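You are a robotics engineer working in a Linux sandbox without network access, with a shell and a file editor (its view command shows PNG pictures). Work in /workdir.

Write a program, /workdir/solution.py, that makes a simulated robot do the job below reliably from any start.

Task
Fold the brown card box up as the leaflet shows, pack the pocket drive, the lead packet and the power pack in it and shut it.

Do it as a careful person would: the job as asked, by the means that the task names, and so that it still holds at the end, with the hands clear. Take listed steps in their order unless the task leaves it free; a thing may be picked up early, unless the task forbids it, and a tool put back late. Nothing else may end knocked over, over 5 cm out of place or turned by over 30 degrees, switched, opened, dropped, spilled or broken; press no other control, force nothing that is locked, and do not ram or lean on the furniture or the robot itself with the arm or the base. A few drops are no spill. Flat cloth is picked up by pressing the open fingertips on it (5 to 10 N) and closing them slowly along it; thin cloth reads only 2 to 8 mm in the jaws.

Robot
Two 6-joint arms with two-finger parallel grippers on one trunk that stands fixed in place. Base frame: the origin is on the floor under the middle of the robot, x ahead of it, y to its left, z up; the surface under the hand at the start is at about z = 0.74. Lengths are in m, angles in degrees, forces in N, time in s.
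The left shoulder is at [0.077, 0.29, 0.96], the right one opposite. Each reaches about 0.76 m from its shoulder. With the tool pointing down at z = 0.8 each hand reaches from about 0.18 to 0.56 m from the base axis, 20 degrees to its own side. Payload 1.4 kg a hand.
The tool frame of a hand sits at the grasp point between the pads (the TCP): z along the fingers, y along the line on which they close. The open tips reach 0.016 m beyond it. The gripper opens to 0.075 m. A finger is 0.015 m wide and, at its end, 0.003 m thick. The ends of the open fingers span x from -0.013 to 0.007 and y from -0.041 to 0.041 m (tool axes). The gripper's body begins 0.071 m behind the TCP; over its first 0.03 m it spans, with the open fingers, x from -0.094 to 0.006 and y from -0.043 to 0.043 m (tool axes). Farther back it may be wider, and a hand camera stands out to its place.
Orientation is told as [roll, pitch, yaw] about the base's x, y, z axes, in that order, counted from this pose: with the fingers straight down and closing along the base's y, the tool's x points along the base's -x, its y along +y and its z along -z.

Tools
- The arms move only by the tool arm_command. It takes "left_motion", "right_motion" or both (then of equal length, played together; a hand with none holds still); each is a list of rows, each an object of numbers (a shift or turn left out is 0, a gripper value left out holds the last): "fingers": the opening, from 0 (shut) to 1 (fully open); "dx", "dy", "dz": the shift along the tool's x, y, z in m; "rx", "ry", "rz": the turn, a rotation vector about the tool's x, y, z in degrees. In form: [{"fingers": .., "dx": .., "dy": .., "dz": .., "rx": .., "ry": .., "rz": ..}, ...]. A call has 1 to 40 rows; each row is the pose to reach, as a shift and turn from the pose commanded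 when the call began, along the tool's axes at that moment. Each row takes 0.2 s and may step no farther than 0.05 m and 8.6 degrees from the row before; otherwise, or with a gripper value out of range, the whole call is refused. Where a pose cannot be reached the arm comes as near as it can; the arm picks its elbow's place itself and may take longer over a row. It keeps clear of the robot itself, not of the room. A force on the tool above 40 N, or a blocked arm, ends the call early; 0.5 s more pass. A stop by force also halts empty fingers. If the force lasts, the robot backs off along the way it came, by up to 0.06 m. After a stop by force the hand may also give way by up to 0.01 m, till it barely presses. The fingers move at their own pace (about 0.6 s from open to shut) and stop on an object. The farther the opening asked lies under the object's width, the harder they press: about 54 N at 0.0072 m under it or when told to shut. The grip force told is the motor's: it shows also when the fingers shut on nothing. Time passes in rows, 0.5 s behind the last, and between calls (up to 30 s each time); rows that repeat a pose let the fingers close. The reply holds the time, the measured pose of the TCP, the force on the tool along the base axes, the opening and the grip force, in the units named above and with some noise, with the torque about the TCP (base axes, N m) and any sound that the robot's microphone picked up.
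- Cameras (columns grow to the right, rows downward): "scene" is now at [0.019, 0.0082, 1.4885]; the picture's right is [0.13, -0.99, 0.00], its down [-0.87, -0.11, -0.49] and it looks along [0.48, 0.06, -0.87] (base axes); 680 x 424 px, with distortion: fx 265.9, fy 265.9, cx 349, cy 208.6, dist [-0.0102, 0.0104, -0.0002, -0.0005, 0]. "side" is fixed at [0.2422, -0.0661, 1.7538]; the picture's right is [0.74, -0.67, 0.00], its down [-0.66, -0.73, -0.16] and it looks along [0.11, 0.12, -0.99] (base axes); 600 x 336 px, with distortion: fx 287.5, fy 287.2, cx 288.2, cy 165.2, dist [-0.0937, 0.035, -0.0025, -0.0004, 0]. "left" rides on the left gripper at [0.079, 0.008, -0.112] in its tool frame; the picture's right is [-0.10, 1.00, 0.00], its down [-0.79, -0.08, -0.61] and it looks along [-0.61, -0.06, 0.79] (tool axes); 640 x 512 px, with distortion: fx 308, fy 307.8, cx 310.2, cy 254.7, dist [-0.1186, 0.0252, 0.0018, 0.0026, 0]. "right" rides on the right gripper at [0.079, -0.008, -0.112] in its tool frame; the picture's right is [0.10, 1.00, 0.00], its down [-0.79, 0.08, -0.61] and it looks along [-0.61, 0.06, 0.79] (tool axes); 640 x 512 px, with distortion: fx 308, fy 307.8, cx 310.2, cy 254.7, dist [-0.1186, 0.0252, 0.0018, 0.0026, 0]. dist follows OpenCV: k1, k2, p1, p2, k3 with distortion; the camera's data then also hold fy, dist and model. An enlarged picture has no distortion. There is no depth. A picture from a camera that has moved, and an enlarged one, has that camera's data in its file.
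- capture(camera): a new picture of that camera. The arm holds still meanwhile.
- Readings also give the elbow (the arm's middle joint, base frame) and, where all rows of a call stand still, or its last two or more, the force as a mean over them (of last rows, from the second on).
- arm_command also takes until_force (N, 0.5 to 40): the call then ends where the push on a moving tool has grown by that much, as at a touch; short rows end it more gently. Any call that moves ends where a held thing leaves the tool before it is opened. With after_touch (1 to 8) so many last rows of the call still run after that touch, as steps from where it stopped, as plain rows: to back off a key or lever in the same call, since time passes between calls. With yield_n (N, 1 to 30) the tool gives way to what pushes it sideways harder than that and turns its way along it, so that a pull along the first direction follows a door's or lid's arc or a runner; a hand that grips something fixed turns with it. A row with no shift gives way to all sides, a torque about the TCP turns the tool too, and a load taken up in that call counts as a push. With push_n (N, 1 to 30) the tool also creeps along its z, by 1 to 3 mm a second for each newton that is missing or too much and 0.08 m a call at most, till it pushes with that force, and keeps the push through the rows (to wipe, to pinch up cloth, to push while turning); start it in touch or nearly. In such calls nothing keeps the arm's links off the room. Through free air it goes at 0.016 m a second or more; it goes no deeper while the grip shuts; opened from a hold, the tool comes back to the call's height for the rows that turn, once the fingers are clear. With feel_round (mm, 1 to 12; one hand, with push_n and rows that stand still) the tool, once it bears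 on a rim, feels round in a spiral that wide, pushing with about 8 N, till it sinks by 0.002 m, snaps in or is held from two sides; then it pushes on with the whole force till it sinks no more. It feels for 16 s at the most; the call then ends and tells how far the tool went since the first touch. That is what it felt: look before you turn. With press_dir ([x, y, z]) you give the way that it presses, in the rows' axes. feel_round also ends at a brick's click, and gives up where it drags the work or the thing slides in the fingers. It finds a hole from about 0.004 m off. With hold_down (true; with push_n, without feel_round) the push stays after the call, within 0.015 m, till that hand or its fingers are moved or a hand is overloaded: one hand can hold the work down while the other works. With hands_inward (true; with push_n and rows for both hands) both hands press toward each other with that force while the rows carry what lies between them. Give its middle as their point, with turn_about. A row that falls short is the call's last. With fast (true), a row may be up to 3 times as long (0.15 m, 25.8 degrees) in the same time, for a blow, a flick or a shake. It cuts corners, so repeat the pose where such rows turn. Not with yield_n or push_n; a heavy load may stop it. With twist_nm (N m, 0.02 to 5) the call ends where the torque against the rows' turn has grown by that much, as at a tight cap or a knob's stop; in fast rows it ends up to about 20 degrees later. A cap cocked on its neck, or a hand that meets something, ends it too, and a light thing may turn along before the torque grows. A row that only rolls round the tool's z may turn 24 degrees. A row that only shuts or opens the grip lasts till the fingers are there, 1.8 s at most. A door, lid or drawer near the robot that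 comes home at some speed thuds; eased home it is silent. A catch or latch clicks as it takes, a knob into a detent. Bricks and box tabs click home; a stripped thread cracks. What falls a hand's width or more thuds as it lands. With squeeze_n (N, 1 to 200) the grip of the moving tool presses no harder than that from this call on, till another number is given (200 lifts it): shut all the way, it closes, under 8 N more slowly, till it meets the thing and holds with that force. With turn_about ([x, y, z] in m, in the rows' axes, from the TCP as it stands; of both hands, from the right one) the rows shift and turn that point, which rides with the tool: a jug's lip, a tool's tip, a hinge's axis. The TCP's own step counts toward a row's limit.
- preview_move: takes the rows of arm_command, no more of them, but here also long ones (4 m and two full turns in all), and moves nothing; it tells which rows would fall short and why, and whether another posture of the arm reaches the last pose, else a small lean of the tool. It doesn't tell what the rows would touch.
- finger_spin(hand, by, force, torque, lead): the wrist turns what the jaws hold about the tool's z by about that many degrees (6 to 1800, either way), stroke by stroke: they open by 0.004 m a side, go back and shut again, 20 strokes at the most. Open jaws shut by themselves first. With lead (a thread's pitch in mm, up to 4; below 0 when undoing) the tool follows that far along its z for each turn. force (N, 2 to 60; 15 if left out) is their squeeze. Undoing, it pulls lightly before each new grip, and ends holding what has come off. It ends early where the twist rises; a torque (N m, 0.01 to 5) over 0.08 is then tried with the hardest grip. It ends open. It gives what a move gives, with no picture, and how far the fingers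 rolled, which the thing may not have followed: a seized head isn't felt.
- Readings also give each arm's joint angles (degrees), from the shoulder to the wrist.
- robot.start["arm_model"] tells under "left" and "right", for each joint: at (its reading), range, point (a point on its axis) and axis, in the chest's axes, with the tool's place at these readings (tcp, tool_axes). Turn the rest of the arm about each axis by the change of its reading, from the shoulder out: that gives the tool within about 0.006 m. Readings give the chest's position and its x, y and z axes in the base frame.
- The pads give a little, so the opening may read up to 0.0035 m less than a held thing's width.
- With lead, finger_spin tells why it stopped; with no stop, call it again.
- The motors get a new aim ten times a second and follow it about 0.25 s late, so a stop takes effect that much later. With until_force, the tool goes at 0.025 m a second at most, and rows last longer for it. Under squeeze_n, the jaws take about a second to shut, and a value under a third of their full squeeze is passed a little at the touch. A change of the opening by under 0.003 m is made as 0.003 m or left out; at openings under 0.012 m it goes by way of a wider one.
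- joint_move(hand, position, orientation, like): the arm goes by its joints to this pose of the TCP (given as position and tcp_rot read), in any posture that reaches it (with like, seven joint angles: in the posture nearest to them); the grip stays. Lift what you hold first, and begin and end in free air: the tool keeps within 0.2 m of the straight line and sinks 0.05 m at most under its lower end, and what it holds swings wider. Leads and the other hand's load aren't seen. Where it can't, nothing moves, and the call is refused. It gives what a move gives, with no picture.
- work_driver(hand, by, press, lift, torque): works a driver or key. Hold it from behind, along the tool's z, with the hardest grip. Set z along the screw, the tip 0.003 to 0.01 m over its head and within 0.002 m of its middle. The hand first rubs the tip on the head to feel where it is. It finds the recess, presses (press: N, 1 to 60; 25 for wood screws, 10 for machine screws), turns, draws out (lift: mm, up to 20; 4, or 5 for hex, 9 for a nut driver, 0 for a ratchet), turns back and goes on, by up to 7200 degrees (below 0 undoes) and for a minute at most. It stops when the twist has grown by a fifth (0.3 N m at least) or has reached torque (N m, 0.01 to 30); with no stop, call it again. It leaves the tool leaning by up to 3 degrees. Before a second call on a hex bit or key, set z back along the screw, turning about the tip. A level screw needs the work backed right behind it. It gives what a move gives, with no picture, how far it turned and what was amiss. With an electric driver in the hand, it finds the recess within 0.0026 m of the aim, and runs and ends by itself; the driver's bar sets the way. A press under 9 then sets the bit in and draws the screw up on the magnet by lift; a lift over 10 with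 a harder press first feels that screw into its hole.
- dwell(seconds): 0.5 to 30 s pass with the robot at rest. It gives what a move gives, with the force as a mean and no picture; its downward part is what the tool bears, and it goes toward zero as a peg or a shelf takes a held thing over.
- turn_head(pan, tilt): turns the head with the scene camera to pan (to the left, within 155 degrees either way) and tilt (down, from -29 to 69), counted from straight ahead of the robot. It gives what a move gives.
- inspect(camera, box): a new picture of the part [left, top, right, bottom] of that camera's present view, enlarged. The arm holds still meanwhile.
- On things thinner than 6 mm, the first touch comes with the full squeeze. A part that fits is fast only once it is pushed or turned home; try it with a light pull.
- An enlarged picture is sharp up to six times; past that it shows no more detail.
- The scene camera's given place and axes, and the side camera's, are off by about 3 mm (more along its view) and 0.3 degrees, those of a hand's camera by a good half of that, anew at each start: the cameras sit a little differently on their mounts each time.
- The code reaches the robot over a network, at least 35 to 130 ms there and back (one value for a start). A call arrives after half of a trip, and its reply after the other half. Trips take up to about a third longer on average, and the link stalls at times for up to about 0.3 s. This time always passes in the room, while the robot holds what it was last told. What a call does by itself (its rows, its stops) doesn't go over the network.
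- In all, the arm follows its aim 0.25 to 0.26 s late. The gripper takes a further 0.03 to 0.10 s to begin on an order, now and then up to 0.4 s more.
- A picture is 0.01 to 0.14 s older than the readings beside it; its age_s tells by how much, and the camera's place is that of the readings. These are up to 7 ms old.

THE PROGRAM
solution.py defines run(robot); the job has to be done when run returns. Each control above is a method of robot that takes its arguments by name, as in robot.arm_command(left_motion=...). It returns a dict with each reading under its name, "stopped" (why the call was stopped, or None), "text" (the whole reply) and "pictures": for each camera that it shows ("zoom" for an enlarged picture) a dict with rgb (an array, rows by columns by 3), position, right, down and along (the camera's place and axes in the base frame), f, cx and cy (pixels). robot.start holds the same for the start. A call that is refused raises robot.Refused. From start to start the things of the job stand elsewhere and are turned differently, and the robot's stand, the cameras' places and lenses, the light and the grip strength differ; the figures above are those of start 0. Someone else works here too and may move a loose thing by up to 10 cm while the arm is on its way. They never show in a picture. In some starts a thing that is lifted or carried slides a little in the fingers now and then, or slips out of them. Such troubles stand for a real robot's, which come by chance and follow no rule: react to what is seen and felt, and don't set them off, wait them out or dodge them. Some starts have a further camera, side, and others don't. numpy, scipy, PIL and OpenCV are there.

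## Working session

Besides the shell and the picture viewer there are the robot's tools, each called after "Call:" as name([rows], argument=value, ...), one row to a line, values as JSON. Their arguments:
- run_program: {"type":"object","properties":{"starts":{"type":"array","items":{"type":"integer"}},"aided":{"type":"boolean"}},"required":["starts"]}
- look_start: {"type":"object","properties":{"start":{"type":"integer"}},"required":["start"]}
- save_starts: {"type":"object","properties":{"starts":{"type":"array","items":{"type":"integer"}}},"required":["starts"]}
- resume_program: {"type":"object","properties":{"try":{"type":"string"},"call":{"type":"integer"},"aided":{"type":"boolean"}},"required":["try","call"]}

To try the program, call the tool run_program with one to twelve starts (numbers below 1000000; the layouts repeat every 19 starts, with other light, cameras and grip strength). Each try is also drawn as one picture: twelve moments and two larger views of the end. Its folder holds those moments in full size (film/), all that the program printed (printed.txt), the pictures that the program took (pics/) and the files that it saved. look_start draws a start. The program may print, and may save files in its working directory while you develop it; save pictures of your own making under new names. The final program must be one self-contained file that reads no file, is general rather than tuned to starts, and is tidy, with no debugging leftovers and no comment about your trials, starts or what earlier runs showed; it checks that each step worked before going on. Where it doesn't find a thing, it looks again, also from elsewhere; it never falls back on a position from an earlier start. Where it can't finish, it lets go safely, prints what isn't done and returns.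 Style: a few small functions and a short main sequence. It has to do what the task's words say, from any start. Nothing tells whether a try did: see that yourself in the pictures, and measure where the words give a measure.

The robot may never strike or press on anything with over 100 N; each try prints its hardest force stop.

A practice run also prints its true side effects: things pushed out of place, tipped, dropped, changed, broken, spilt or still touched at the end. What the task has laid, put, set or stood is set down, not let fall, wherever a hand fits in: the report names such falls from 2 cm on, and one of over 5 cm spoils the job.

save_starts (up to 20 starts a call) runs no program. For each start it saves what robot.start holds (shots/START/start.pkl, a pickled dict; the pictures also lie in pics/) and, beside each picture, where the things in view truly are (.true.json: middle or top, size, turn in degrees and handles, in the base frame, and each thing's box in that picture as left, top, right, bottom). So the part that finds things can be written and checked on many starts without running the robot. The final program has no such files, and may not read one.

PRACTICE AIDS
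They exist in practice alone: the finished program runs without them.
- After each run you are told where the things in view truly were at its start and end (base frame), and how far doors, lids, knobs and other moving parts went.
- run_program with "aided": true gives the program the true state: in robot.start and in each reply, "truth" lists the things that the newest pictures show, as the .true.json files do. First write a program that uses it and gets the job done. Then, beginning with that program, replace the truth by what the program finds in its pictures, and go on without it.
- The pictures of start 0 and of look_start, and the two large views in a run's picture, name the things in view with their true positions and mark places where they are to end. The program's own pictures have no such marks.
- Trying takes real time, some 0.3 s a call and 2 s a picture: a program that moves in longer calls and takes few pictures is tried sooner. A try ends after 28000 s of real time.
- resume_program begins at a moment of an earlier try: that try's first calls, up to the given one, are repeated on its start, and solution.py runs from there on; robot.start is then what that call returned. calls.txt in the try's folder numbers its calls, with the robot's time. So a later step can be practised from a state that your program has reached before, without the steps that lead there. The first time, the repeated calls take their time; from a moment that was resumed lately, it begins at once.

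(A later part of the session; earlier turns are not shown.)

Call:
run_program(starts=[70,71,72,73,74,75,76,77])

```text
start 70: the program ran to its end; ended at 1081 s after 409 calls; force stops 0; side effects: none; picture: runs/089_start70/film.png
truly, at the start (base frame, m): brown card box middle [0.417, 0.084, 0.741], turned -81.0 degrees; pocket drive middle [0.426, -0.117, 0.748], turned 98.0 degrees; brown card box inside top [0.419, 0.084, 0.743], turned -81.0 degrees; lead packet middle [0.612, -0.09, 0.751], turned -21.0 degrees; power pack middle [0.603, 0.322, 0.753], turned 16.0 degrees; brown card box left front ear middle [0.302, 0.186, 0.741], turned to -0.0 degrees (shut 90.0, open 0.0); brown card box left side middle [0.399, 0.201, 0.741], turned to 0.0 degrees (shut 90.0, open 0.0); brown card box front wall middle [0.322, 0.069, 0.741], turned to -0.0 degrees (shut 90.0, open 0.0); brown card box wall top middle [0.298, 0.065, 0.741], turned to -0.0 degrees (shut 90.0, open 0.0); brown card box left back ear middle [0.493, 0.215, 0.741], turned to 0.0 degrees (shut 90.0, open 0.0); brown card box inner wall middle [0.273, 0.062, 0.741], turned to 0.0 degrees (shut 90.0, open 0.0); blue usb plug middle [0.3, 0.428, 0.744], turned -90.0 degrees; brown card box back wall middle [0.512, 0.098, 0.741], turned to -0.0 degrees (shut 90.0, open 0.0); blue usb lead middle [0.455, 0.415, 0.743]; red usb plug middle [0.3, 0.47, 0.744], turned -90.0 degrees; brown card box left lid wing middle [0.587, 0.219, 0.741], turned to 0.0 degrees (shut 90.0, open 0.0)
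truly, at the end (base frame, m): brown card box middle [0.377, 0.039, 0.741], turned -42.0 degrees; pocket drive middle [0.42, 0.013, 0.751], turned -131.0 degrees; brown card box inside top [0.379, 0.04, 0.743], turned -42.0 degrees; lead packet middle [0.338, 0.082, 0.754], turned 48.0 degrees; power pack middle [0.376, 0.047, 0.756], turned 48.0 degrees; brown card box left back ear middle [0.37, 0.14, 0.763], turned to 89.5 degrees (shut 90.0, open 0.0); brown card box left lid wing middle [0.311, 0.103, 0.765], turned to 87.5 degrees (shut 90.0, open 0.0); brown card box left side middle [0.305, 0.103, 0.763], turned to 89.4 degrees (shut 90.0, open 0.0); blue usb plug middle [0.3, 0.428, 0.744], turned -90.0 degrees; red usb plug middle [0.3, 0.47, 0.744], turned -90.0 degrees; brown card box back wall middle [0.427, 0.095, 0.763], turned to 88.9 degrees (shut 90.0, open 0.0); brown card box lid middle [0.381, 0.043, 0.782], turned to 93.5 degrees (shut 90.0, open 0.0); blue usb lead middle [0.455, 0.415, 0.743]; brown card box right front ear middle [0.382, -0.06, 0.763], turned to 89.5 degrees (shut 90.0, open 0.0); brown card box left front ear middle [0.278, 0.032, 0.763], turned to 89.5 degrees (shut 90.0, open 0.0); brown card box wall top middle [0.33, -0.014, 0.785], turned to 87.0 degrees (shut 90.0, open 0.0)
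truly, parts that move: brown card box left front ear turns from 90 (shut) to 0 (open) degrees: -0 at the start, -0 to 154.8 on the way, 89.5 at the end; brown card box left side turns from 90 (shut) to 0 (open) degrees: 0 at the start, -11.8 to 92.2 on the way, 89.4 at the end; brown card box front wall turns from 90 (shut) to 0 (open) degrees: -0 at the start, -0 to 90.6 on the way, 89.3 at the end; brown card box wall top turns from 90 (shut) to 0 (open) degrees: -0 at the start, -0 to 87.1 on the way, 87 at the end; brown card box left back ear turns from 90 (shut) to 0 (open) degrees: 0 at the start, 0 to 161.3 on the way, 89.5 at the end; brown card box inner wall turns from 90 (shut) to 0 (open) degrees: 0 at the start, 0 to 110.2 on the way, 92 at the end; brown card box back wall turns from 90 (shut) to 0 (open) degrees: -0 at the start, -1 to 90.6 on the way, 88.9 at the end; brown card box left lid wing turns from 90 (shut) to 0 (open) degrees: 0 at the start, 0 to 148.6 on the way, 87.5 at the end
RESULT True  clicks 1 ['a hand was stopped: row 3 (row 3: the arm would meet the othe']

start 71: the program ran to its end; ended at 979 s after 378 calls; force stops 0; side effects: none; picture: runs/089_start71/film.png
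truly, at the start (base frame, m): brown card box middle [0.368, -0.008, 0.741], turned -77.0 degrees; pocket drive middle [0.405, -0.213, 0.748], turned 89.0 degrees; brown card box inside top [0.37, -0.007, 0.743], turned -77.0 degrees; lead packet middle [0.563, -0.213, 0.751], turned 159.0 degrees; power pack middle [0.357, 0.264, 0.753], turned 2.0 degrees; brown card box right front ear middle [0.3, -0.145, 0.741], turned to -0.0 degrees (shut 90.0, open 0.0); brown card box right side middle [0.395, -0.123, 0.741], turned to 0.0 degrees (shut 90.0, open 0.0); brown card box front wall middle [0.275, -0.029, 0.741], turned to -0.0 degrees (shut 90.0, open 0.0); brown card box wall top middle [0.251, -0.035, 0.741], turned to -0.0 degrees (shut 90.0, open 0.0); brown card box inner wall middle [0.227, -0.041, 0.741], turned to 0.0 degrees (shut 90.0, open 0.0); brown card box left front ear middle [0.246, 0.085, 0.741], turned to -0.0 degrees (shut 90.0, open 0.0); brown card box right back ear middle [0.488, -0.101, 0.741], turned to 0.0 degrees (shut 90.0, open 0.0); brown card box left side middle [0.341, 0.108, 0.741], turned to 0.0 degrees (shut 90.0, open 0.0); brown card box back wall middle [0.461, 0.014, 0.741], turned to -0.0 degrees (shut 90.0, open 0.0); brown card box left back ear middle [0.434, 0.129, 0.741], turned to 0.0 degrees (shut 90.0, open 0.0); brown card box right lid wing middle [0.577, -0.07, 0.741], turned to 0.0 degrees (shut 90.0, open 0.0)
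truly, at the end (base frame, m): brown card box middle [0.384, -0.029, 0.741], turned -42.0 degrees; pocket drive middle [0.428, -0.053, 0.751], turned 48.0 degrees; brown card box inside top [0.385, -0.027, 0.743], turned -42.0 degrees; lead packet middle [0.348, 0.015, 0.754], turned -133.0 degrees; power pack middle [0.385, -0.023, 0.756], turned 49.0 degrees; blue usb plug middle [0.25, 0.328, 0.744], turned -90.0 degrees; red usb plug middle [0.25, 0.37, 0.744], turned -90.0 degrees; blue usb lead middle [0.405, 0.315, 0.743]; red usb lead middle [0.405, 0.357, 0.743]; brown card box wall top middle [0.336, -0.081, 0.785], turned to 88.8 degrees (shut 90.0, open 0.0); brown card box right front ear middle [0.387, -0.128, 0.763], turned to 89.5 degrees (shut 90.0, open 0.0); brown card box front wall middle [0.334, -0.084, 0.763], turned to 89.3 degrees (shut 90.0, open 0.0); brown card box inner wall middle [0.339, -0.078, 0.764], turned to 90.2 degrees (shut 90.0, open 0.0); brown card box lid flap middle [0.341, -0.075, 0.761], turned to 86.6 degrees (shut 90.0, open 0.0); usb hub middle [0.323, 0.5, 0.764], turned -90.0 degrees; brown card box left back ear middle [0.378, 0.073, 0.763], turned to 89.5 degrees (shut 90.0, open 0.0)
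truly, parts that move: brown card box right front ear turns from 90 (shut) to 0 (open) degrees: -0 at the start, -23.6 to 135.5 on the way, 89.5 at the end; brown card box right side turns from 90 (shut) to 0 (open) degrees: 0 at the start, 0 to 144.5 on the way, 89.9 at the end; brown card box front wall turns from 90 (shut) to 0 (open) degrees: -0 at the start, -0 to 90.6 on the way, 89.3 at the end; brown card box wall top turns from 90 (shut) to 0 (open) degrees: -0 at the start, -0 to 88.9 on the way, 88.8 at the end; brown card box inner wall turns from 90 (shut) to 0 (open) degrees: 0 at the start, 0 to 110.3 on the way, 90.2 at the end; brown card box left front ear turns from 90 (shut) to 0 (open) degrees: -0 at the start, -0 to 155.7 on the way, 89.5 at the end; brown card box right back ear turns from 90 (shut) to 0 (open) degrees: 0 at the start, -23.5 to 152.7 on the way, 90.1 at the end; brown card box left side turns from 90 (shut) to 0 (open) degrees: 0 at the start, -8.1 to 92.2 on the way, 89.4 at the end
RESULT True  clicks 1 []

start 72: the program ran to its end; ended at 1095 s after 400 calls; force stops 0; side effects: none; picture: runs/089_start72/film.png
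truly, at the start (base frame, m): brown card box middle [0.327, 0.092, 0.741], turned -72.0 degrees; pocket drive middle [0.32, -0.132, 0.748], turned 153.0 degrees; brown card box inside top [0.329, 0.092, 0.743], turned -72.0 degrees; lead packet middle [0.472, -0.109, 0.751], turned 47.0 degrees; power pack middle [0.547, 0.295, 0.753], turned -74.0 degrees; brown card box right front ear middle [0.27, -0.051, 0.741], turned to -0.0 degrees (shut 90.0, open 0.0); brown card box left side middle [0.291, 0.204, 0.741], turned to 0.0 degrees (shut 90.0, open 0.0); brown card box left back ear middle [0.382, 0.233, 0.741], turned to 0.0 degrees (shut 90.0, open 0.0); brown card box right side middle [0.363, -0.021, 0.741], turned to 0.0 degrees (shut 90.0, open 0.0); brown card box wall top middle [0.212, 0.055, 0.741], turned to -0.0 degrees (shut 90.0, open 0.0); brown card box inner wall middle [0.189, 0.048, 0.741], turned to 0.0 degrees (shut 90.0, open 0.0); brown card box front wall middle [0.236, 0.063, 0.741], turned to -0.0 degrees (shut 90.0, open 0.0); brown card box left front ear middle [0.198, 0.174, 0.741], turned to -0.0 degrees (shut 90.0, open 0.0); brown card box back wall middle [0.419, 0.12, 0.741], turned to -0.0 degrees (shut 90.0, open 0.0); brown card box left lid wing middle [0.475, 0.252, 0.741], turned to 0.0 degrees (shut 90.0, open 0.0); blue usb lead middle [0.355, 0.415, 0.743]
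truly, at the end (base frame, m): brown card box middle [0.389, 0.032, 0.741], turned -42.0 degrees; pocket drive middle [0.435, 0.007, 0.751], turned -132.0 degrees; brown card box inside top [0.39, 0.033, 0.743], turned -42.0 degrees; lead packet middle [0.352, 0.075, 0.754], turned 47.0 degrees; power pack middle [0.388, 0.041, 0.756], turned 49.0 degrees; brown card box left back ear middle [0.383, 0.133, 0.763], turned to 89.4 degrees (shut 90.0, open 0.0); brown card box left lid wing middle [0.323, 0.098, 0.766], turned to 87.4 degrees (shut 90.0, open 0.0); brown card box left side middle [0.317, 0.097, 0.763], turned to 89.3 degrees (shut 90.0, open 0.0); blue usb lead middle [0.355, 0.415, 0.743]; blue usb plug middle [0.2, 0.428, 0.744], turned -90.0 degrees; red usb lead middle [0.355, 0.457, 0.743]; brown card box back wall middle [0.439, 0.088, 0.763], turned to 88.2 degrees (shut 90.0, open 0.0); brown card box lid middle [0.393, 0.037, 0.782], turned to 93.5 degrees (shut 90.0, open 0.0); brown card box right front ear middle [0.393, -0.067, 0.763], turned to 89.5 degrees (shut 90.0, open 0.0); red usb plug middle [0.2, 0.47, 0.744], turned -90.0 degrees; brown card box left front ear middle [0.29, 0.027, 0.763], turned to 89.5 degrees (shut 90.0, open 0.0)
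truly, parts that move: brown card box right front ear turns from 90 (shut) to 0 (open) degrees: -0 at the start, -20 to 131 on the way, 89.5 at the end; brown card box left side turns from 90 (shut) to 0 (open) degrees: 0 at the start, -8.6 to 92.4 on the way, 89.3 at the end; brown card box left back ear turns from 90 (shut) to 0 (open) degrees: 0 at the start, 0 to 161.4 on the way, 89.4 at the end; brown card box right side turns from 90 (shut) to 0 (open) degrees: 0 at the start, 0 to 143.2 on the way, 89.6 at the end; brown card box wall top turns from 90 (shut) to 0 (open) degrees: -0 at the start, -0 to 88.9 on the way, 88.9 at the end; brown card box inner wall turns from 90 (shut) to 0 (open) degrees: 0 at the start, 0 to 110.8 on the way, 90.2 at the end; brown card box front wall turns from 90 (shut) to 0 (open) degrees: -0 at the start, -0 to 90.4 on the way, 89.3 at the end; brown card box left front ear turns from 90 (shut) to 0 (open) degrees: -0 at the start, -0 to 156.9 on the way, 89.5 at the end
RESULT True  clicks 1 []

start 73: the program ran to its end; ended at 43 s after 25 calls; force stops 0; side effects: none; picture: runs/089_start73/film.png
truly, at the start (base frame, m): brown card box middle [0.333, 0.051, 0.741], turned -80.0 degrees; pocket drive middle [0.261, -0.16, 0.748], turned -172.0 degrees; brown card box inside top [0.335, 0.051, 0.743], turned -80.0 degrees; lead packet middle [0.566, -0.159, 0.751], turned 1.0 degrees; power pack middle [0.407, 0.297, 0.753], turned 83.0 degrees; brown card box left side middle [0.313, 0.167, 0.741], turned to 0.0 degrees (shut 90.0, open 0.0); brown card box left back ear middle [0.406, 0.184, 0.741], turned to 0.0 degrees (shut 90.0, open 0.0); brown card box right side middle [0.354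, -0.065, 0.741], turned to 0.0 degrees (shut 90.0, open 0.0); brown card box right front ear middle [0.258, -0.082, 0.741], turned to -0.0 degrees (shut 90.0, open 0.0); brown card box left front ear middle [0.216, 0.15, 0.741], turned to -0.0 degrees (shut 90.0, open 0.0); brown card box right back ear middle [0.448, -0.048, 0.741], turned to 0.0 degrees (shut 90.0, open 0.0); brown card box back wall middle [0.428, 0.068, 0.741], turned to -0.0 degrees (shut 90.0, open 0.0); brown card box left lid wing middle [0.5, 0.191, 0.741], turned to 0.0 degrees (shut 90.0, open 0.0); blue usb lead middle [0.355, 0.365, 0.743]; brown card box front wall middle [0.239, 0.034, 0.741], turned to -0.0 degrees (shut 90.0, open 0.0); brown card box lid middle [0.517, 0.084, 0.741], turned to 0.0 degrees (shut 90.0, open 0.0)
truly, at the end (base frame, m): brown card box middle [0.333, 0.051, 0.741], turned -80.0 degrees; pocket drive middle [0.261, -0.16, 0.748], turned -172.0 degrees; brown card box inside top [0.335, 0.051, 0.743], turned -80.0 degrees; lead packet middle [0.566, -0.159, 0.751], turned 1.0 degrees; power pack middle [0.407, 0.297, 0.753], turned 83.0 degrees; blue usb lead middle [0.355, 0.365, 0.743]; brown card box left side middle [0.313, 0.167, 0.741], turned to 0.0 degrees (shut 90.0, open 0.0); blue usb plug middle [0.2, 0.378, 0.744], turned -90.0 degrees; red usb lead middle [0.355, 0.407, 0.743]; brown card box left back ear middle [0.406, 0.184, 0.741], turned to 0.0 degrees (shut 90.0, open 0.0); brown card box left front ear middle [0.216, 0.15, 0.741], turned to -0.0 degrees (shut 90.0, open 0.0); red usb plug middle [0.2, 0.42, 0.744], turned -90.0 degrees; brown card box right front ear middle [0.258, -0.082, 0.741], turned to -0.0 degrees (shut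 90.0, open 0.0); brown card box right side middle [0.354, -0.065, 0.741], turned to 0.0 degrees (shut 90.0, open 0.0); brown card box left lid wing middle [0.5, 0.191, 0.741], turned to 0.0 degrees (shut 90.0, open 0.0); blue usb plug middle [0.51, 0.378, 0.744], turned -90.0 degrees
truly, parts that move: brown card box left side turns from 90 (shut) to 0 (open) degrees: 0 at the start, 0 to 0 on the way, 0 at the end; brown card box left back ear turns from 90 (shut) to 0 (open) degrees: 0 at the start, 0 to 0 on the way, 0 at the end; brown card box right side turns from 90 (shut) to 0 (open) degrees: 0 at the start, 0 to 0 on the way, 0 at the end; brown card box right front ear turns from 90 (shut) to 0 (open) degrees: -0 at the start, -0 to -0 on the way, -0 at the end; brown card box left front ear turns from 90 (shut) to 0 (open) degrees: -0 at the start, -0 to -0 on the way, -0 at the end; brown card box right back ear turns from 90 (shut) to 0 (open) degrees: 0 at the start, 0 to 0 on the way, 0 at the end; brown card box back wall turns from 90 (shut) to 0 (open) degrees: -0 at the start, -0 to -0 on the way, -0 at the end; brown card box left lid wing turns from 90 (shut) to 0 (open) degrees: 0 at the start, 0 to 0 on the way, 0 at the end
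RESULT False ['fold the left back ear'] clicks 0 ['the power pack is not in view']

start 74: the program ran to its end; ended at 1030 s after 397 calls; force stops 0; side effects: none; picture: runs/089_start74/film.png
truly, at the start (base frame, m): brown card box middle [0.342, 0.002, 0.741], turned -83.0 degrees; pocket drive middle [0.234, -0.234, 0.748], turned 67.0 degrees; brown card box inside top [0.343, 0.003, 0.743], turned -83.0 degrees; lead packet middle [0.496, -0.188, 0.751], turned -28.0 degrees; power pack middle [0.485, 0.23, 0.753], turned 140.0 degrees; brown card box left front ear middle [0.231, 0.108, 0.741], turned to -0.0 degrees (shut 90.0, open 0.0); brown card box right front ear middle [0.258, -0.126, 0.741], turned to -0.0 degrees (shut 90.0, open 0.0); brown card box right side middle [0.356, -0.115, 0.741], turned to 0.0 degrees (shut 90.0, open 0.0); brown card box left side middle [0.328, 0.12, 0.741], turned to 0.0 degrees (shut 90.0, open 0.0); brown card box front wall middle [0.247, -0.009, 0.741], turned to -0.0 degrees (shut 90.0, open 0.0); brown card box wall top middle [0.222, -0.012, 0.741], turned to -0.0 degrees (shut 90.0, open 0.0); brown card box inner wall middle [0.198, -0.015, 0.741], turned to 0.0 degrees (shut 90.0, open 0.0); brown card box right back ear middle [0.45, -0.103, 0.741], turned to 0.0 degrees (shut 90.0, open 0.0); brown card box left back ear middle [0.422, 0.131, 0.741], turned to 0.0 degrees (shut 90.0, open 0.0); brown card box back wall middle [0.437, 0.014, 0.741], turned to -0.0 degrees (shut 90.0, open 0.0); blue usb plug middle [0.2, 0.328, 0.744], turned -90.0 degrees
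truly, at the end (base frame, m): brown card box middle [0.386, -0.032, 0.741], turned -42.0 degrees; pocket drive middle [0.432, -0.056, 0.751], turned 50.0 degrees; brown card box inside top [0.387, -0.031, 0.743], turned -42.0 degrees; lead packet middle [0.35, 0.014, 0.754], turned 48.0 degrees; power pack middle [0.387, -0.026, 0.756], turned -132.0 degrees; blue usb lead middle [0.355, 0.315, 0.743]; red usb lead middle [0.355, 0.357, 0.743]; blue usb plug middle [0.2, 0.328, 0.744], turned -90.0 degrees; red usb plug middle [0.2, 0.37, 0.744], turned -90.0 degrees; brown card box wall top middle [0.339, -0.085, 0.785], turned to 88.5 degrees (shut 90.0, open 0.0); brown card box right front ear middle [0.39, -0.131, 0.763], turned to 89.5 degrees (shut 90.0, open 0.0); brown card box front wall middle [0.336, -0.087, 0.763], turned to 89.3 degrees (shut 90.0, open 0.0); brown card box inner wall middle [0.341, -0.082, 0.764], turned to 90.6 degrees (shut 90.0, open 0.0); brown card box lid flap middle [0.344, -0.079, 0.763], turned to 87.4 degrees (shut 90.0, open 0.0); brown card box left back ear middle [0.38, 0.069, 0.763], turned to 89.5 degrees (shut 90.0, open 0.0); usb hub middle [0.273, 0.5, 0.764], turned -90.0 degrees
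truly, parts that move: brown card box left front ear turns from 90 (shut) to 0 (open) degrees: -0 at the start, -0 to 156.7 on the way, 89.5 at the end; brown card box right front ear turns from 90 (shut) to 0 (open) degrees: -0 at the start, -22.9 to 135.6 on the way, 89.5 at the end; brown card box right side turns from 90 (shut) to 0 (open) degrees: 0 at the start, 0 to 144.3 on the way, 89.8 at the end; brown card box left side turns from 90 (shut) to 0 (open) degrees: 0 at the start, -7.4 to 92.2 on the way, 89.2 at the end; brown card box front wall turns from 90 (shut) to 0 (open) degrees: -0 at the start, -0 to 90.6 on the way, 89.3 at the end; brown card box wall top turns from 90 (shut) to 0 (open) degrees: -0 at the start, -0 to 88.5 on the way, 88.5 at the end; brown card box inner wall turns from 90 (shut) to 0 (open) degrees: 0 at the start, 0 to 110.8 on the way, 90.6 at the end; brown card box right back ear turns from 90 (shut) to 0 (open) degrees: 0 at the start, -22.9 to 151 on the way, 90.1 at the end
RESULT True  clicks 1 ['the pocket drive has moved']

start 75: the program ran to its end; ended at 1015 s after 391 calls; force stops 0; side effects: none; picture: runs/089_start75/film.png
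truly, at the start (base frame, m): brown card box middle [0.33, -0.056, 0.741], turned -106.0 degrees; pocket drive middle [0.289, -0.265, 0.748], turned 51.0 degrees; brown card box inside top [0.332, -0.056, 0.743], turned -106.0 degrees; lead packet middle [0.494, -0.293, 0.751], turned -8.0 degrees; power pack middle [0.521, 0.178, 0.753], turned 22.0 degrees; brown card box left side middle [0.363, 0.058, 0.741], turned to 0.0 degrees (shut 90.0, open 0.0); brown card box left front ear middle [0.269, 0.085, 0.741], turned to -0.0 degrees (shut 90.0, open 0.0); brown card box left back ear middle [0.454, 0.031, 0.741], turned to 0.0 degrees (shut 90.0, open 0.0); brown card box front wall middle [0.238, -0.029, 0.741], turned to -0.0 degrees (shut 90.0, open 0.0); brown card box wall top middle [0.214, -0.022, 0.741], turned to -0.0 degrees (shut 90.0, open 0.0); brown card box inner wall middle [0.191, -0.015, 0.741], turned to 0.0 degrees (shut 90.0, open 0.0); brown card box back wall middle [0.422, -0.082, 0.741], turned to -0.0 degrees (shut 90.0, open 0.0); blue usb lead middle [0.355, 0.265, 0.743]; brown card box right side middle [0.297, -0.169, 0.741], turned to 0.0 degrees (shut 90.0, open 0.0); brown card box right back ear middle [0.389, -0.195, 0.741], turned to 0.0 degrees (shut 90.0, open 0.0); brown card box left lid wing middle [0.542, -0.004, 0.741], turned to 0.0 degrees (shut 90.0, open 0.0)
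truly, at the end (base frame, m): brown card box middle [0.386, -0.049, 0.741], turned -42.0 degrees; pocket drive middle [0.429, -0.074, 0.751], turned 49.0 degrees; brown card box inside top [0.387, -0.048, 0.743], turned -42.0 degrees; lead packet middle [0.349, -0.004, 0.754], turned 48.0 degrees; power pack middle [0.385, -0.042, 0.756], turned 47.0 degrees; blue usb lead middle [0.355, 0.265, 0.743]; red usb lead middle [0.355, 0.307, 0.743]; blue usb plug middle [0.2, 0.278, 0.744], turned -90.0 degrees; red usb plug middle [0.2, 0.32, 0.744], turned -90.0 degrees; brown card box wall top middle [0.339, -0.102, 0.784], turned to 91.4 degrees (shut 90.0, open 0.0); brown card box right front ear middle [0.39, -0.148, 0.763], turned to 89.5 degrees (shut 90.0, open 0.0); usb hub middle [0.273, 0.45, 0.764], turned -90.0 degrees; brown card box front wall middle [0.336, -0.104, 0.763], turned to 89.4 degrees (shut 90.0, open 0.0); drive bank middle [0.412, 0.45, 0.785], turned -90.0 degrees; brown card box inner wall middle [0.341, -0.099, 0.763], turned to 89.0 degrees (shut 90.0, open 0.0); brown card box lid flap middle [0.344, -0.097, 0.762], turned to 84.8 degrees (shut 90.0, open 0.0)
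truly, parts that move: brown card box left side turns from 90 (shut) to 0 (open) degrees: 0 at the start, -9.1 to 92.2 on the way, 89.3 at the end; brown card box left front ear turns from 90 (shut) to 0 (open) degrees: -0 at the start, -0 to 157 on the way, 89.5 at the end; brown card box left back ear turns from 90 (shut) to 0 (open) degrees: 0 at the start, 0 to 161.2 on the way, 90 at the end; brown card box front wall turns from 90 (shut) to 0 (open) degrees: -0 at the start, -0 to 90.5 on the way, 89.4 at the end; brown card box wall top turns from 90 (shut) to 0 (open) degrees: -0 at the start, -0 to 91.4 on the way, 91.4 at the end; brown card box inner wall turns from 90 (shut) to 0 (open) degrees: 0 at the start, 0 to 110.2 on the way, 89 at the end; brown card box back wall turns from 90 (shut) to 0 (open) degrees: -0 at the start, -1 to 90.6 on the way, 90.6 at the end; brown card box right side turns from 90 (shut) to 0 (open) degrees: 0 at the start, 0 to 142.4 on the way, 90 at the end
RESULT False ['shut the lid'] clicks 1 ['the flap is outside the box']

start 76: the program ran to its end; ended at 962 s after 379 calls; force stops 0; side effects: none; picture: runs/089_start76/film.png
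truly, at the start (base frame, m): brown card box middle [0.368, 0.021, 0.741], turned -106.0 degrees; pocket drive middle [0.368, -0.213, 0.748], turned 147.0 degrees; brown card box inside top [0.37, 0.02, 0.743], turned -106.0 degrees; lead packet middle [0.513, -0.221, 0.751], turned 63.0 degrees; power pack middle [0.315, 0.229, 0.753], turned -51.0 degrees; brown card box right side middle [0.336, -0.093, 0.741], turned to 0.0 degrees (shut 90.0, open 0.0); brown card box right back ear middle [0.427, -0.119, 0.741], turned to 0.0 degrees (shut 90.0, open 0.0); brown card box right front ear middle [0.242, -0.065, 0.741], turned to -0.0 degrees (shut 90.0, open 0.0); brown card box inner wall middle [0.229, 0.061, 0.741], turned to 0.0 degrees (shut 90.0, open 0.0); brown card box wall top middle [0.252, 0.054, 0.741], turned to -0.0 degrees (shut 90.0, open 0.0); brown card box right lid wing middle [0.52, -0.135, 0.741], turned to 0.0 degrees (shut 90.0, open 0.0); brown card box front wall middle [0.276, 0.047, 0.741], turned to -0.0 degrees (shut 90.0, open 0.0); brown card box left front ear middle [0.307, 0.161, 0.741], turned to -0.0 degrees (shut 90.0, open 0.0); brown card box back wall middle [0.46, -0.006, 0.741], turned to -0.0 degrees (shut 90.0, open 0.0); brown card box left side middle [0.401, 0.134, 0.741], turned to 0.0 degrees (shut 90.0, open 0.0); brown card box lid middle [0.547, -0.031, 0.741], turned to 0.0 degrees (shut 90.0, open 0.0)
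truly, at the end (base frame, m): brown card box middle [0.383, -0.028, 0.741], turned -42.0 degrees; pocket drive middle [0.431, -0.051, 0.751], turned -131.0 degrees; brown card box inside top [0.384, -0.027, 0.743], turned -42.0 degrees; lead packet middle [0.348, 0.016, 0.754], turned 47.0 degrees; power pack middle [0.381, -0.021, 0.756], turned 48.0 degrees; blue usb plug middle [0.25, 0.328, 0.744], turned -90.0 degrees; red usb plug middle [0.25, 0.37, 0.744], turned -90.0 degrees; blue usb lead middle [0.405, 0.315, 0.743]; red usb lead middle [0.405, 0.357, 0.743]; brown card box wall top middle [0.336, -0.081, 0.785], turned to 89.6 degrees (shut 90.0, open 0.0); brown card box right front ear middle [0.388, -0.127, 0.763], turned to 89.5 degrees (shut 90.0, open 0.0); brown card box front wall middle [0.334, -0.084, 0.763], turned to 89.3 degrees (shut 90.0, open 0.0); brown card box inner wall middle [0.338, -0.079, 0.763], turned to 89.5 degrees (shut 90.0, open 0.0); brown card box lid flap middle [0.341, -0.075, 0.765], turned to 85.6 degrees (shut 90.0, open 0.0); usb hub middle [0.323, 0.5, 0.764], turned -90.0 degrees; brown card box left back ear middle [0.376, 0.073, 0.763], turned to 89.3 degrees (shut 90.0, open 0.0)
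truly, parts that move: brown card box right side turns from 90 (shut) to 0 (open) degrees: 0 at the start, 0 to 143.9 on the way, 90 at the end; brown card box right back ear turns from 90 (shut) to 0 (open) degrees: 0 at the start, -21.9 to 153.4 on the way, 90.1 at the end; brown card box right front ear turns from 90 (shut) to 0 (open) degrees: -0 at the start, -21.9 to 137.9 on the way, 89.5 at the end; brown card box inner wall turns from 90 (shut) to 0 (open) degrees: 0 at the start, 0 to 110.5 on the way, 89.5 at the end; brown card box wall top turns from 90 (shut) to 0 (open) degrees: -0 at the start, -0 to 89.7 on the way, 89.6 at the end; brown card box right lid wing turns from 90 (shut) to 0 (open) degrees: 0 at the start, 0 to 154.4 on the way, 89.1 at the end; brown card box front wall turns from 90 (shut) to 0 (open) degrees: -0 at the start, -0 to 90.4 on the way, 89.3 at the end; brown card box left front ear turns from 90 (shut) to 0 (open) degrees: -0 at the start, -0 to 155.7 on the way, 89.5 at the end
RESULT True  clicks 1 []

start 77: the program ran to its end; ended at 1046 s after 405 calls; force stops 0; side effects: none; picture: runs/089_start77/film.png
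truly, at the start (base frame, m): brown card box middle [0.32, 0.042, 0.741], turned -101.0 degrees; pocket drive middle [0.287, -0.222, 0.748], turned -3.0 degrees; brown card box inside top [0.322, 0.042, 0.743], turned -101.0 degrees; lead packet middle [0.518, -0.22, 0.751], turned -65.0 degrees; power pack middle [0.487, 0.214, 0.753], turned -108.0 degrees; brown card box front wall middle [0.226, 0.06, 0.741], turned to -0.0 degrees (shut 90.0, open 0.0); brown card box wall top middle [0.202, 0.064, 0.741], turned to -0.0 degrees (shut 90.0, open 0.0); brown card box inner wall middle [0.178, 0.069, 0.741], turned to 0.0 degrees (shut 90.0, open 0.0); brown card box right side middle [0.299, -0.074, 0.741], turned to 0.0 degrees (shut 90.0, open 0.0); brown card box left front ear middle [0.246, 0.176, 0.741], turned to -0.0 degrees (shut 90.0, open 0.0); brown card box left side middle [0.342, 0.158, 0.741], turned to 0.0 degrees (shut 90.0, open 0.0); brown card box right back ear middle [0.392, -0.091, 0.741], turned to 0.0 degrees (shut 90.0, open 0.0); brown card box right front ear middle [0.203, -0.056, 0.741], turned to -0.0 degrees (shut 90.0, open 0.0); brown card box back wall middle [0.415, 0.024, 0.741], turned to -0.0 degrees (shut 90.0, open 0.0); brown card box left back ear middle [0.436, 0.14, 0.741], turned to 0.0 degrees (shut 90.0, open 0.0); brown card box right lid wing middle [0.486, -0.099, 0.741], turned to 0.0 degrees (shut 90.0, open 0.0)
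truly, at the end (base frame, m): brown card box middle [0.387, -0.026, 0.741], turned -41.0 degrees; pocket drive middle [0.43, -0.051, 0.751], turned 49.0 degrees; brown card box inside top [0.388, -0.025, 0.743], turned -41.0 degrees; lead packet middle [0.351, 0.022, 0.754], turned 48.0 degrees; power pack middle [0.386, -0.019, 0.756], turned -132.0 degrees; blue usb lead middle [0.355, 0.315, 0.743]; red usb lead middle [0.355, 0.357, 0.743]; blue usb plug middle [0.2, 0.328, 0.744], turned -90.0 degrees; red usb plug middle [0.2, 0.37, 0.744], turned -90.0 degrees; brown card box wall top middle [0.34, -0.079, 0.785], turned to 88.4 degrees (shut 90.0, open 0.0); brown card box right front ear middle [0.392, -0.125, 0.763], turned to 89.5 degrees (shut 90.0, open 0.0); brown card box front wall middle [0.338, -0.082, 0.763], turned to 89.3 degrees (shut 90.0, open 0.0); brown card box inner wall middle [0.343, -0.077, 0.764], turned to 90.6 degrees (shut 90.0, open 0.0); brown card box lid flap middle [0.346, -0.073, 0.761], turned to 84.3 degrees (shut 90.0, open 0.0); usb hub middle [0.273, 0.5, 0.764], turned -90.0 degrees; brown card box left back ear middle [0.38, 0.075, 0.763], turned to 89.6 degrees (shut 90.0, open 0.0)
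truly, parts that move: brown card box front wall turns from 90 (shut) to 0 (open) degrees: -0 at the start, -0 to 90.6 on the way, 89.3 at the end; brown card box wall top turns from 90 (shut) to 0 (open) degrees: -0 at the start, -1.4 to 88.5 on the way, 88.4 at the end; brown card box inner wall turns from 90 (shut) to 0 (open) degrees: 0 at the start, 0 to 110.2 on the way, 90.6 at the end; brown card box right side turns from 90 (shut) to 0 (open) degrees: 0 at the start, 0 to 143.9 on the way, 90.1 at the end; brown card box left front ear turns from 90 (shut) to 0 (open) degrees: -0 at the start, -0 to 156.1 on the way, 89.5 at the end; brown card box left side turns from 90 (shut) to 0 (open) degrees: 0 at the start, -9 to 92.2 on the way, 89.5 at the end; brown card box right back ear turns from 90 (shut) to 0 (open) degrees: 0 at the start, -21.8 to 149.8 on the way, 90.1 at the end; brown card box right front ear turns from 90 (shut) to 0 (open) degrees: -0 at the start, -21.9 to 133.7 on the way, 89.5 at the end
RESULT True  clicks 1 ['the lead packet has moved']
```

```bash
cd /workdir; cat runs/089_start73/log.txt; ls runs/089_start73 runs/089_start73/pics; tail -30 runs/089_start75/log.txt
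```

```text
mat [ 150.9  642.5 -200.   296. ]
  thing pocket drive True 0.23 [ 262.7 -161. ] -170
  thing lead packet True 0.39 [ 568.7 -161. ] 2
  thing power pack True 0.17 [403.7 294. ] -96
  thing power pack False 0.04 [426.7 291. ] 12
  thing power pack False 0.02 [731.7 406. ] -140
  thing power pack False 0.12 [410.7 300. ] 88
  thing power pack False 0.18 [401.7 291. ] 84
  thing power pack False 0.00 [101.7 245. ] -110
  thing power pack False 0.00 [123.7  91. ] 70
  thing power pack False 0.00 [ 244.7 -235. ] -92
  thing power pack False 0.05 [437.7 387. ] -94
Setback: the power pack is not in view
runs/089_start73:
calls.txt
film
film.png
log.txt
pics
printed.txt
solution.py
state_25.pkl
view_0003.pkl
view_0004.pkl
view_0005.pkl
view_0006.pkl
view_0007.pkl
view_0008.pkl
view_0010.pkl
view_0012.pkl
view_0014.pkl
view_0017.pkl
view_0019.pkl
view_0021.pkl

runs/089_start73/pics:
000_left.json
000_left.png
000_right.json
000_right.png
000_scene.json
000_scene.png
000_side.json
000_side.png
003_zoom.json
003_zoom.png
004_zoom.json
004_zoom.png
005_zoom.json
005_zoom.png
006_zoom.json
006_zoom.png
007_zoom.json
007_zoom.png
008_zoom.json
008_zoom.png
011_zoom.json
011_zoom.png
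013_zoom.json
013_zoom.png
016_zoom.json
016_zoom.png
020_zoom.json
020_zoom.png
023_zoom.json
023_zoom.png
026_zoom.json
026_zoom.png
  look lp 0.36 [-1.4  0.1] 0
306 SEEN 0.73 bw=38 flap=63 fw=90 iw=92 lbe=92 lfe=90 ls=90 lw=89 rbe=86 rfe=90 rs=90 rw=88 wt=87 at [385.7 -46.1] 47.9
314 SEEN 0.80 bw=38 flap=62 fw=90 iw=92 lbe=91 lfe=90 ls=90 lw=88 rbe=87 rfe=90 rs=90 rw=88 wt=87 at [385.5 -46.4] 47.9
  thing lead packet True 0.53 [350.5  -0.7] 48
  thing pocket drive True 0.17 [ 448.  -290.6] -2
316 STEP pocket drive pack 0 t=879
  plan r pd 13 up -17,0 cam -98,0 tip 8,-50,9 | False
  look pd 0.22 [ 0.1 -2. ] 2
  look pd 0.22 [-2. -1.] 0
grip pocket drive 54.0 53.6
  look pd 0.21 [ 1.4 -0.1] 0
330 SEEN 0.71 bw=37 flap=63 fw=90 iw=92 lbe=91 lfe=90 ls=90 lw=88 rbe=91 rfe=90 rs=90 rw=88 wt=87 at [386.6 -46.6] 48.2
338 SEEN 0.80 bw=37 flap=62 fw=90 iw=92 lbe=90 lfe=90 ls=90 lw=88 rbe=89 rfe=90 rs=90 rw=88 wt=87 at [385.6 -46.5] 47.9
  thing pocket drive True 0.15 [431.2 -70.9] -132
  thing power pack True 0.46 [303.  199.4] 0
340 STEP power pack pack 0 t=913
  plan l pp 27 up 0,9 cam 0,100 tip 5,6,8 | False
  look pp 0.34 [1. 1.] 0
  look pp 0.32 [1. 0.] 2
grip power pack 60.0 59.8
  look pp 0.00 [-15.9  22.1] -8
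354 SEEN 0.68 bw=35 flap=62 fw=90 iw=92 lbe=90 lfe=90 ls=90 lw=85 lid=4 rbe=84 rfe=90 rs=90 rw=84 wt=87 at [385.7 -46.3] 48.1
362 SEEN 0.82 bw=38 flap=62 fw=90 iw=92 lbe=90 lfe=90 ls=90 lw=88 rbe=85 rfe=90 rs=90 rw=89 wt=87 at [385.8 -46.8] 48.0
  thing power pack True 0.41 [385.5 -38.5] -134
363 STEP lid shut_lid 0 t=948
  plan l lid 33 up 30,50 cam -17,87 tip 96,0,161 | up -37,-55 cam -45,81 tip -72,-86,48
383 SEEN 0.90 bw=88 flap=88 fw=90 iw=92 lbe=84 lfe=90 ls=90 lw=103 lid=93 rbe=85 rfe=90 rs=90 rw=94 wt=87 at [385.3 -47. ] 48.0
  plan r fw 0 up 0,0 cam -100,0 tip -45,0,45 | False
388 SEEN 0.78 bw=88 flap=67 fw=90 iw=92 lbe=83 lfe=90 ls=90 lw=104 lid=93 rbe=85 rfe=90 rs=90 rw=96 wt=87 at [385.1 -46.7] 48.0
Setback: the flap is outside the box
```

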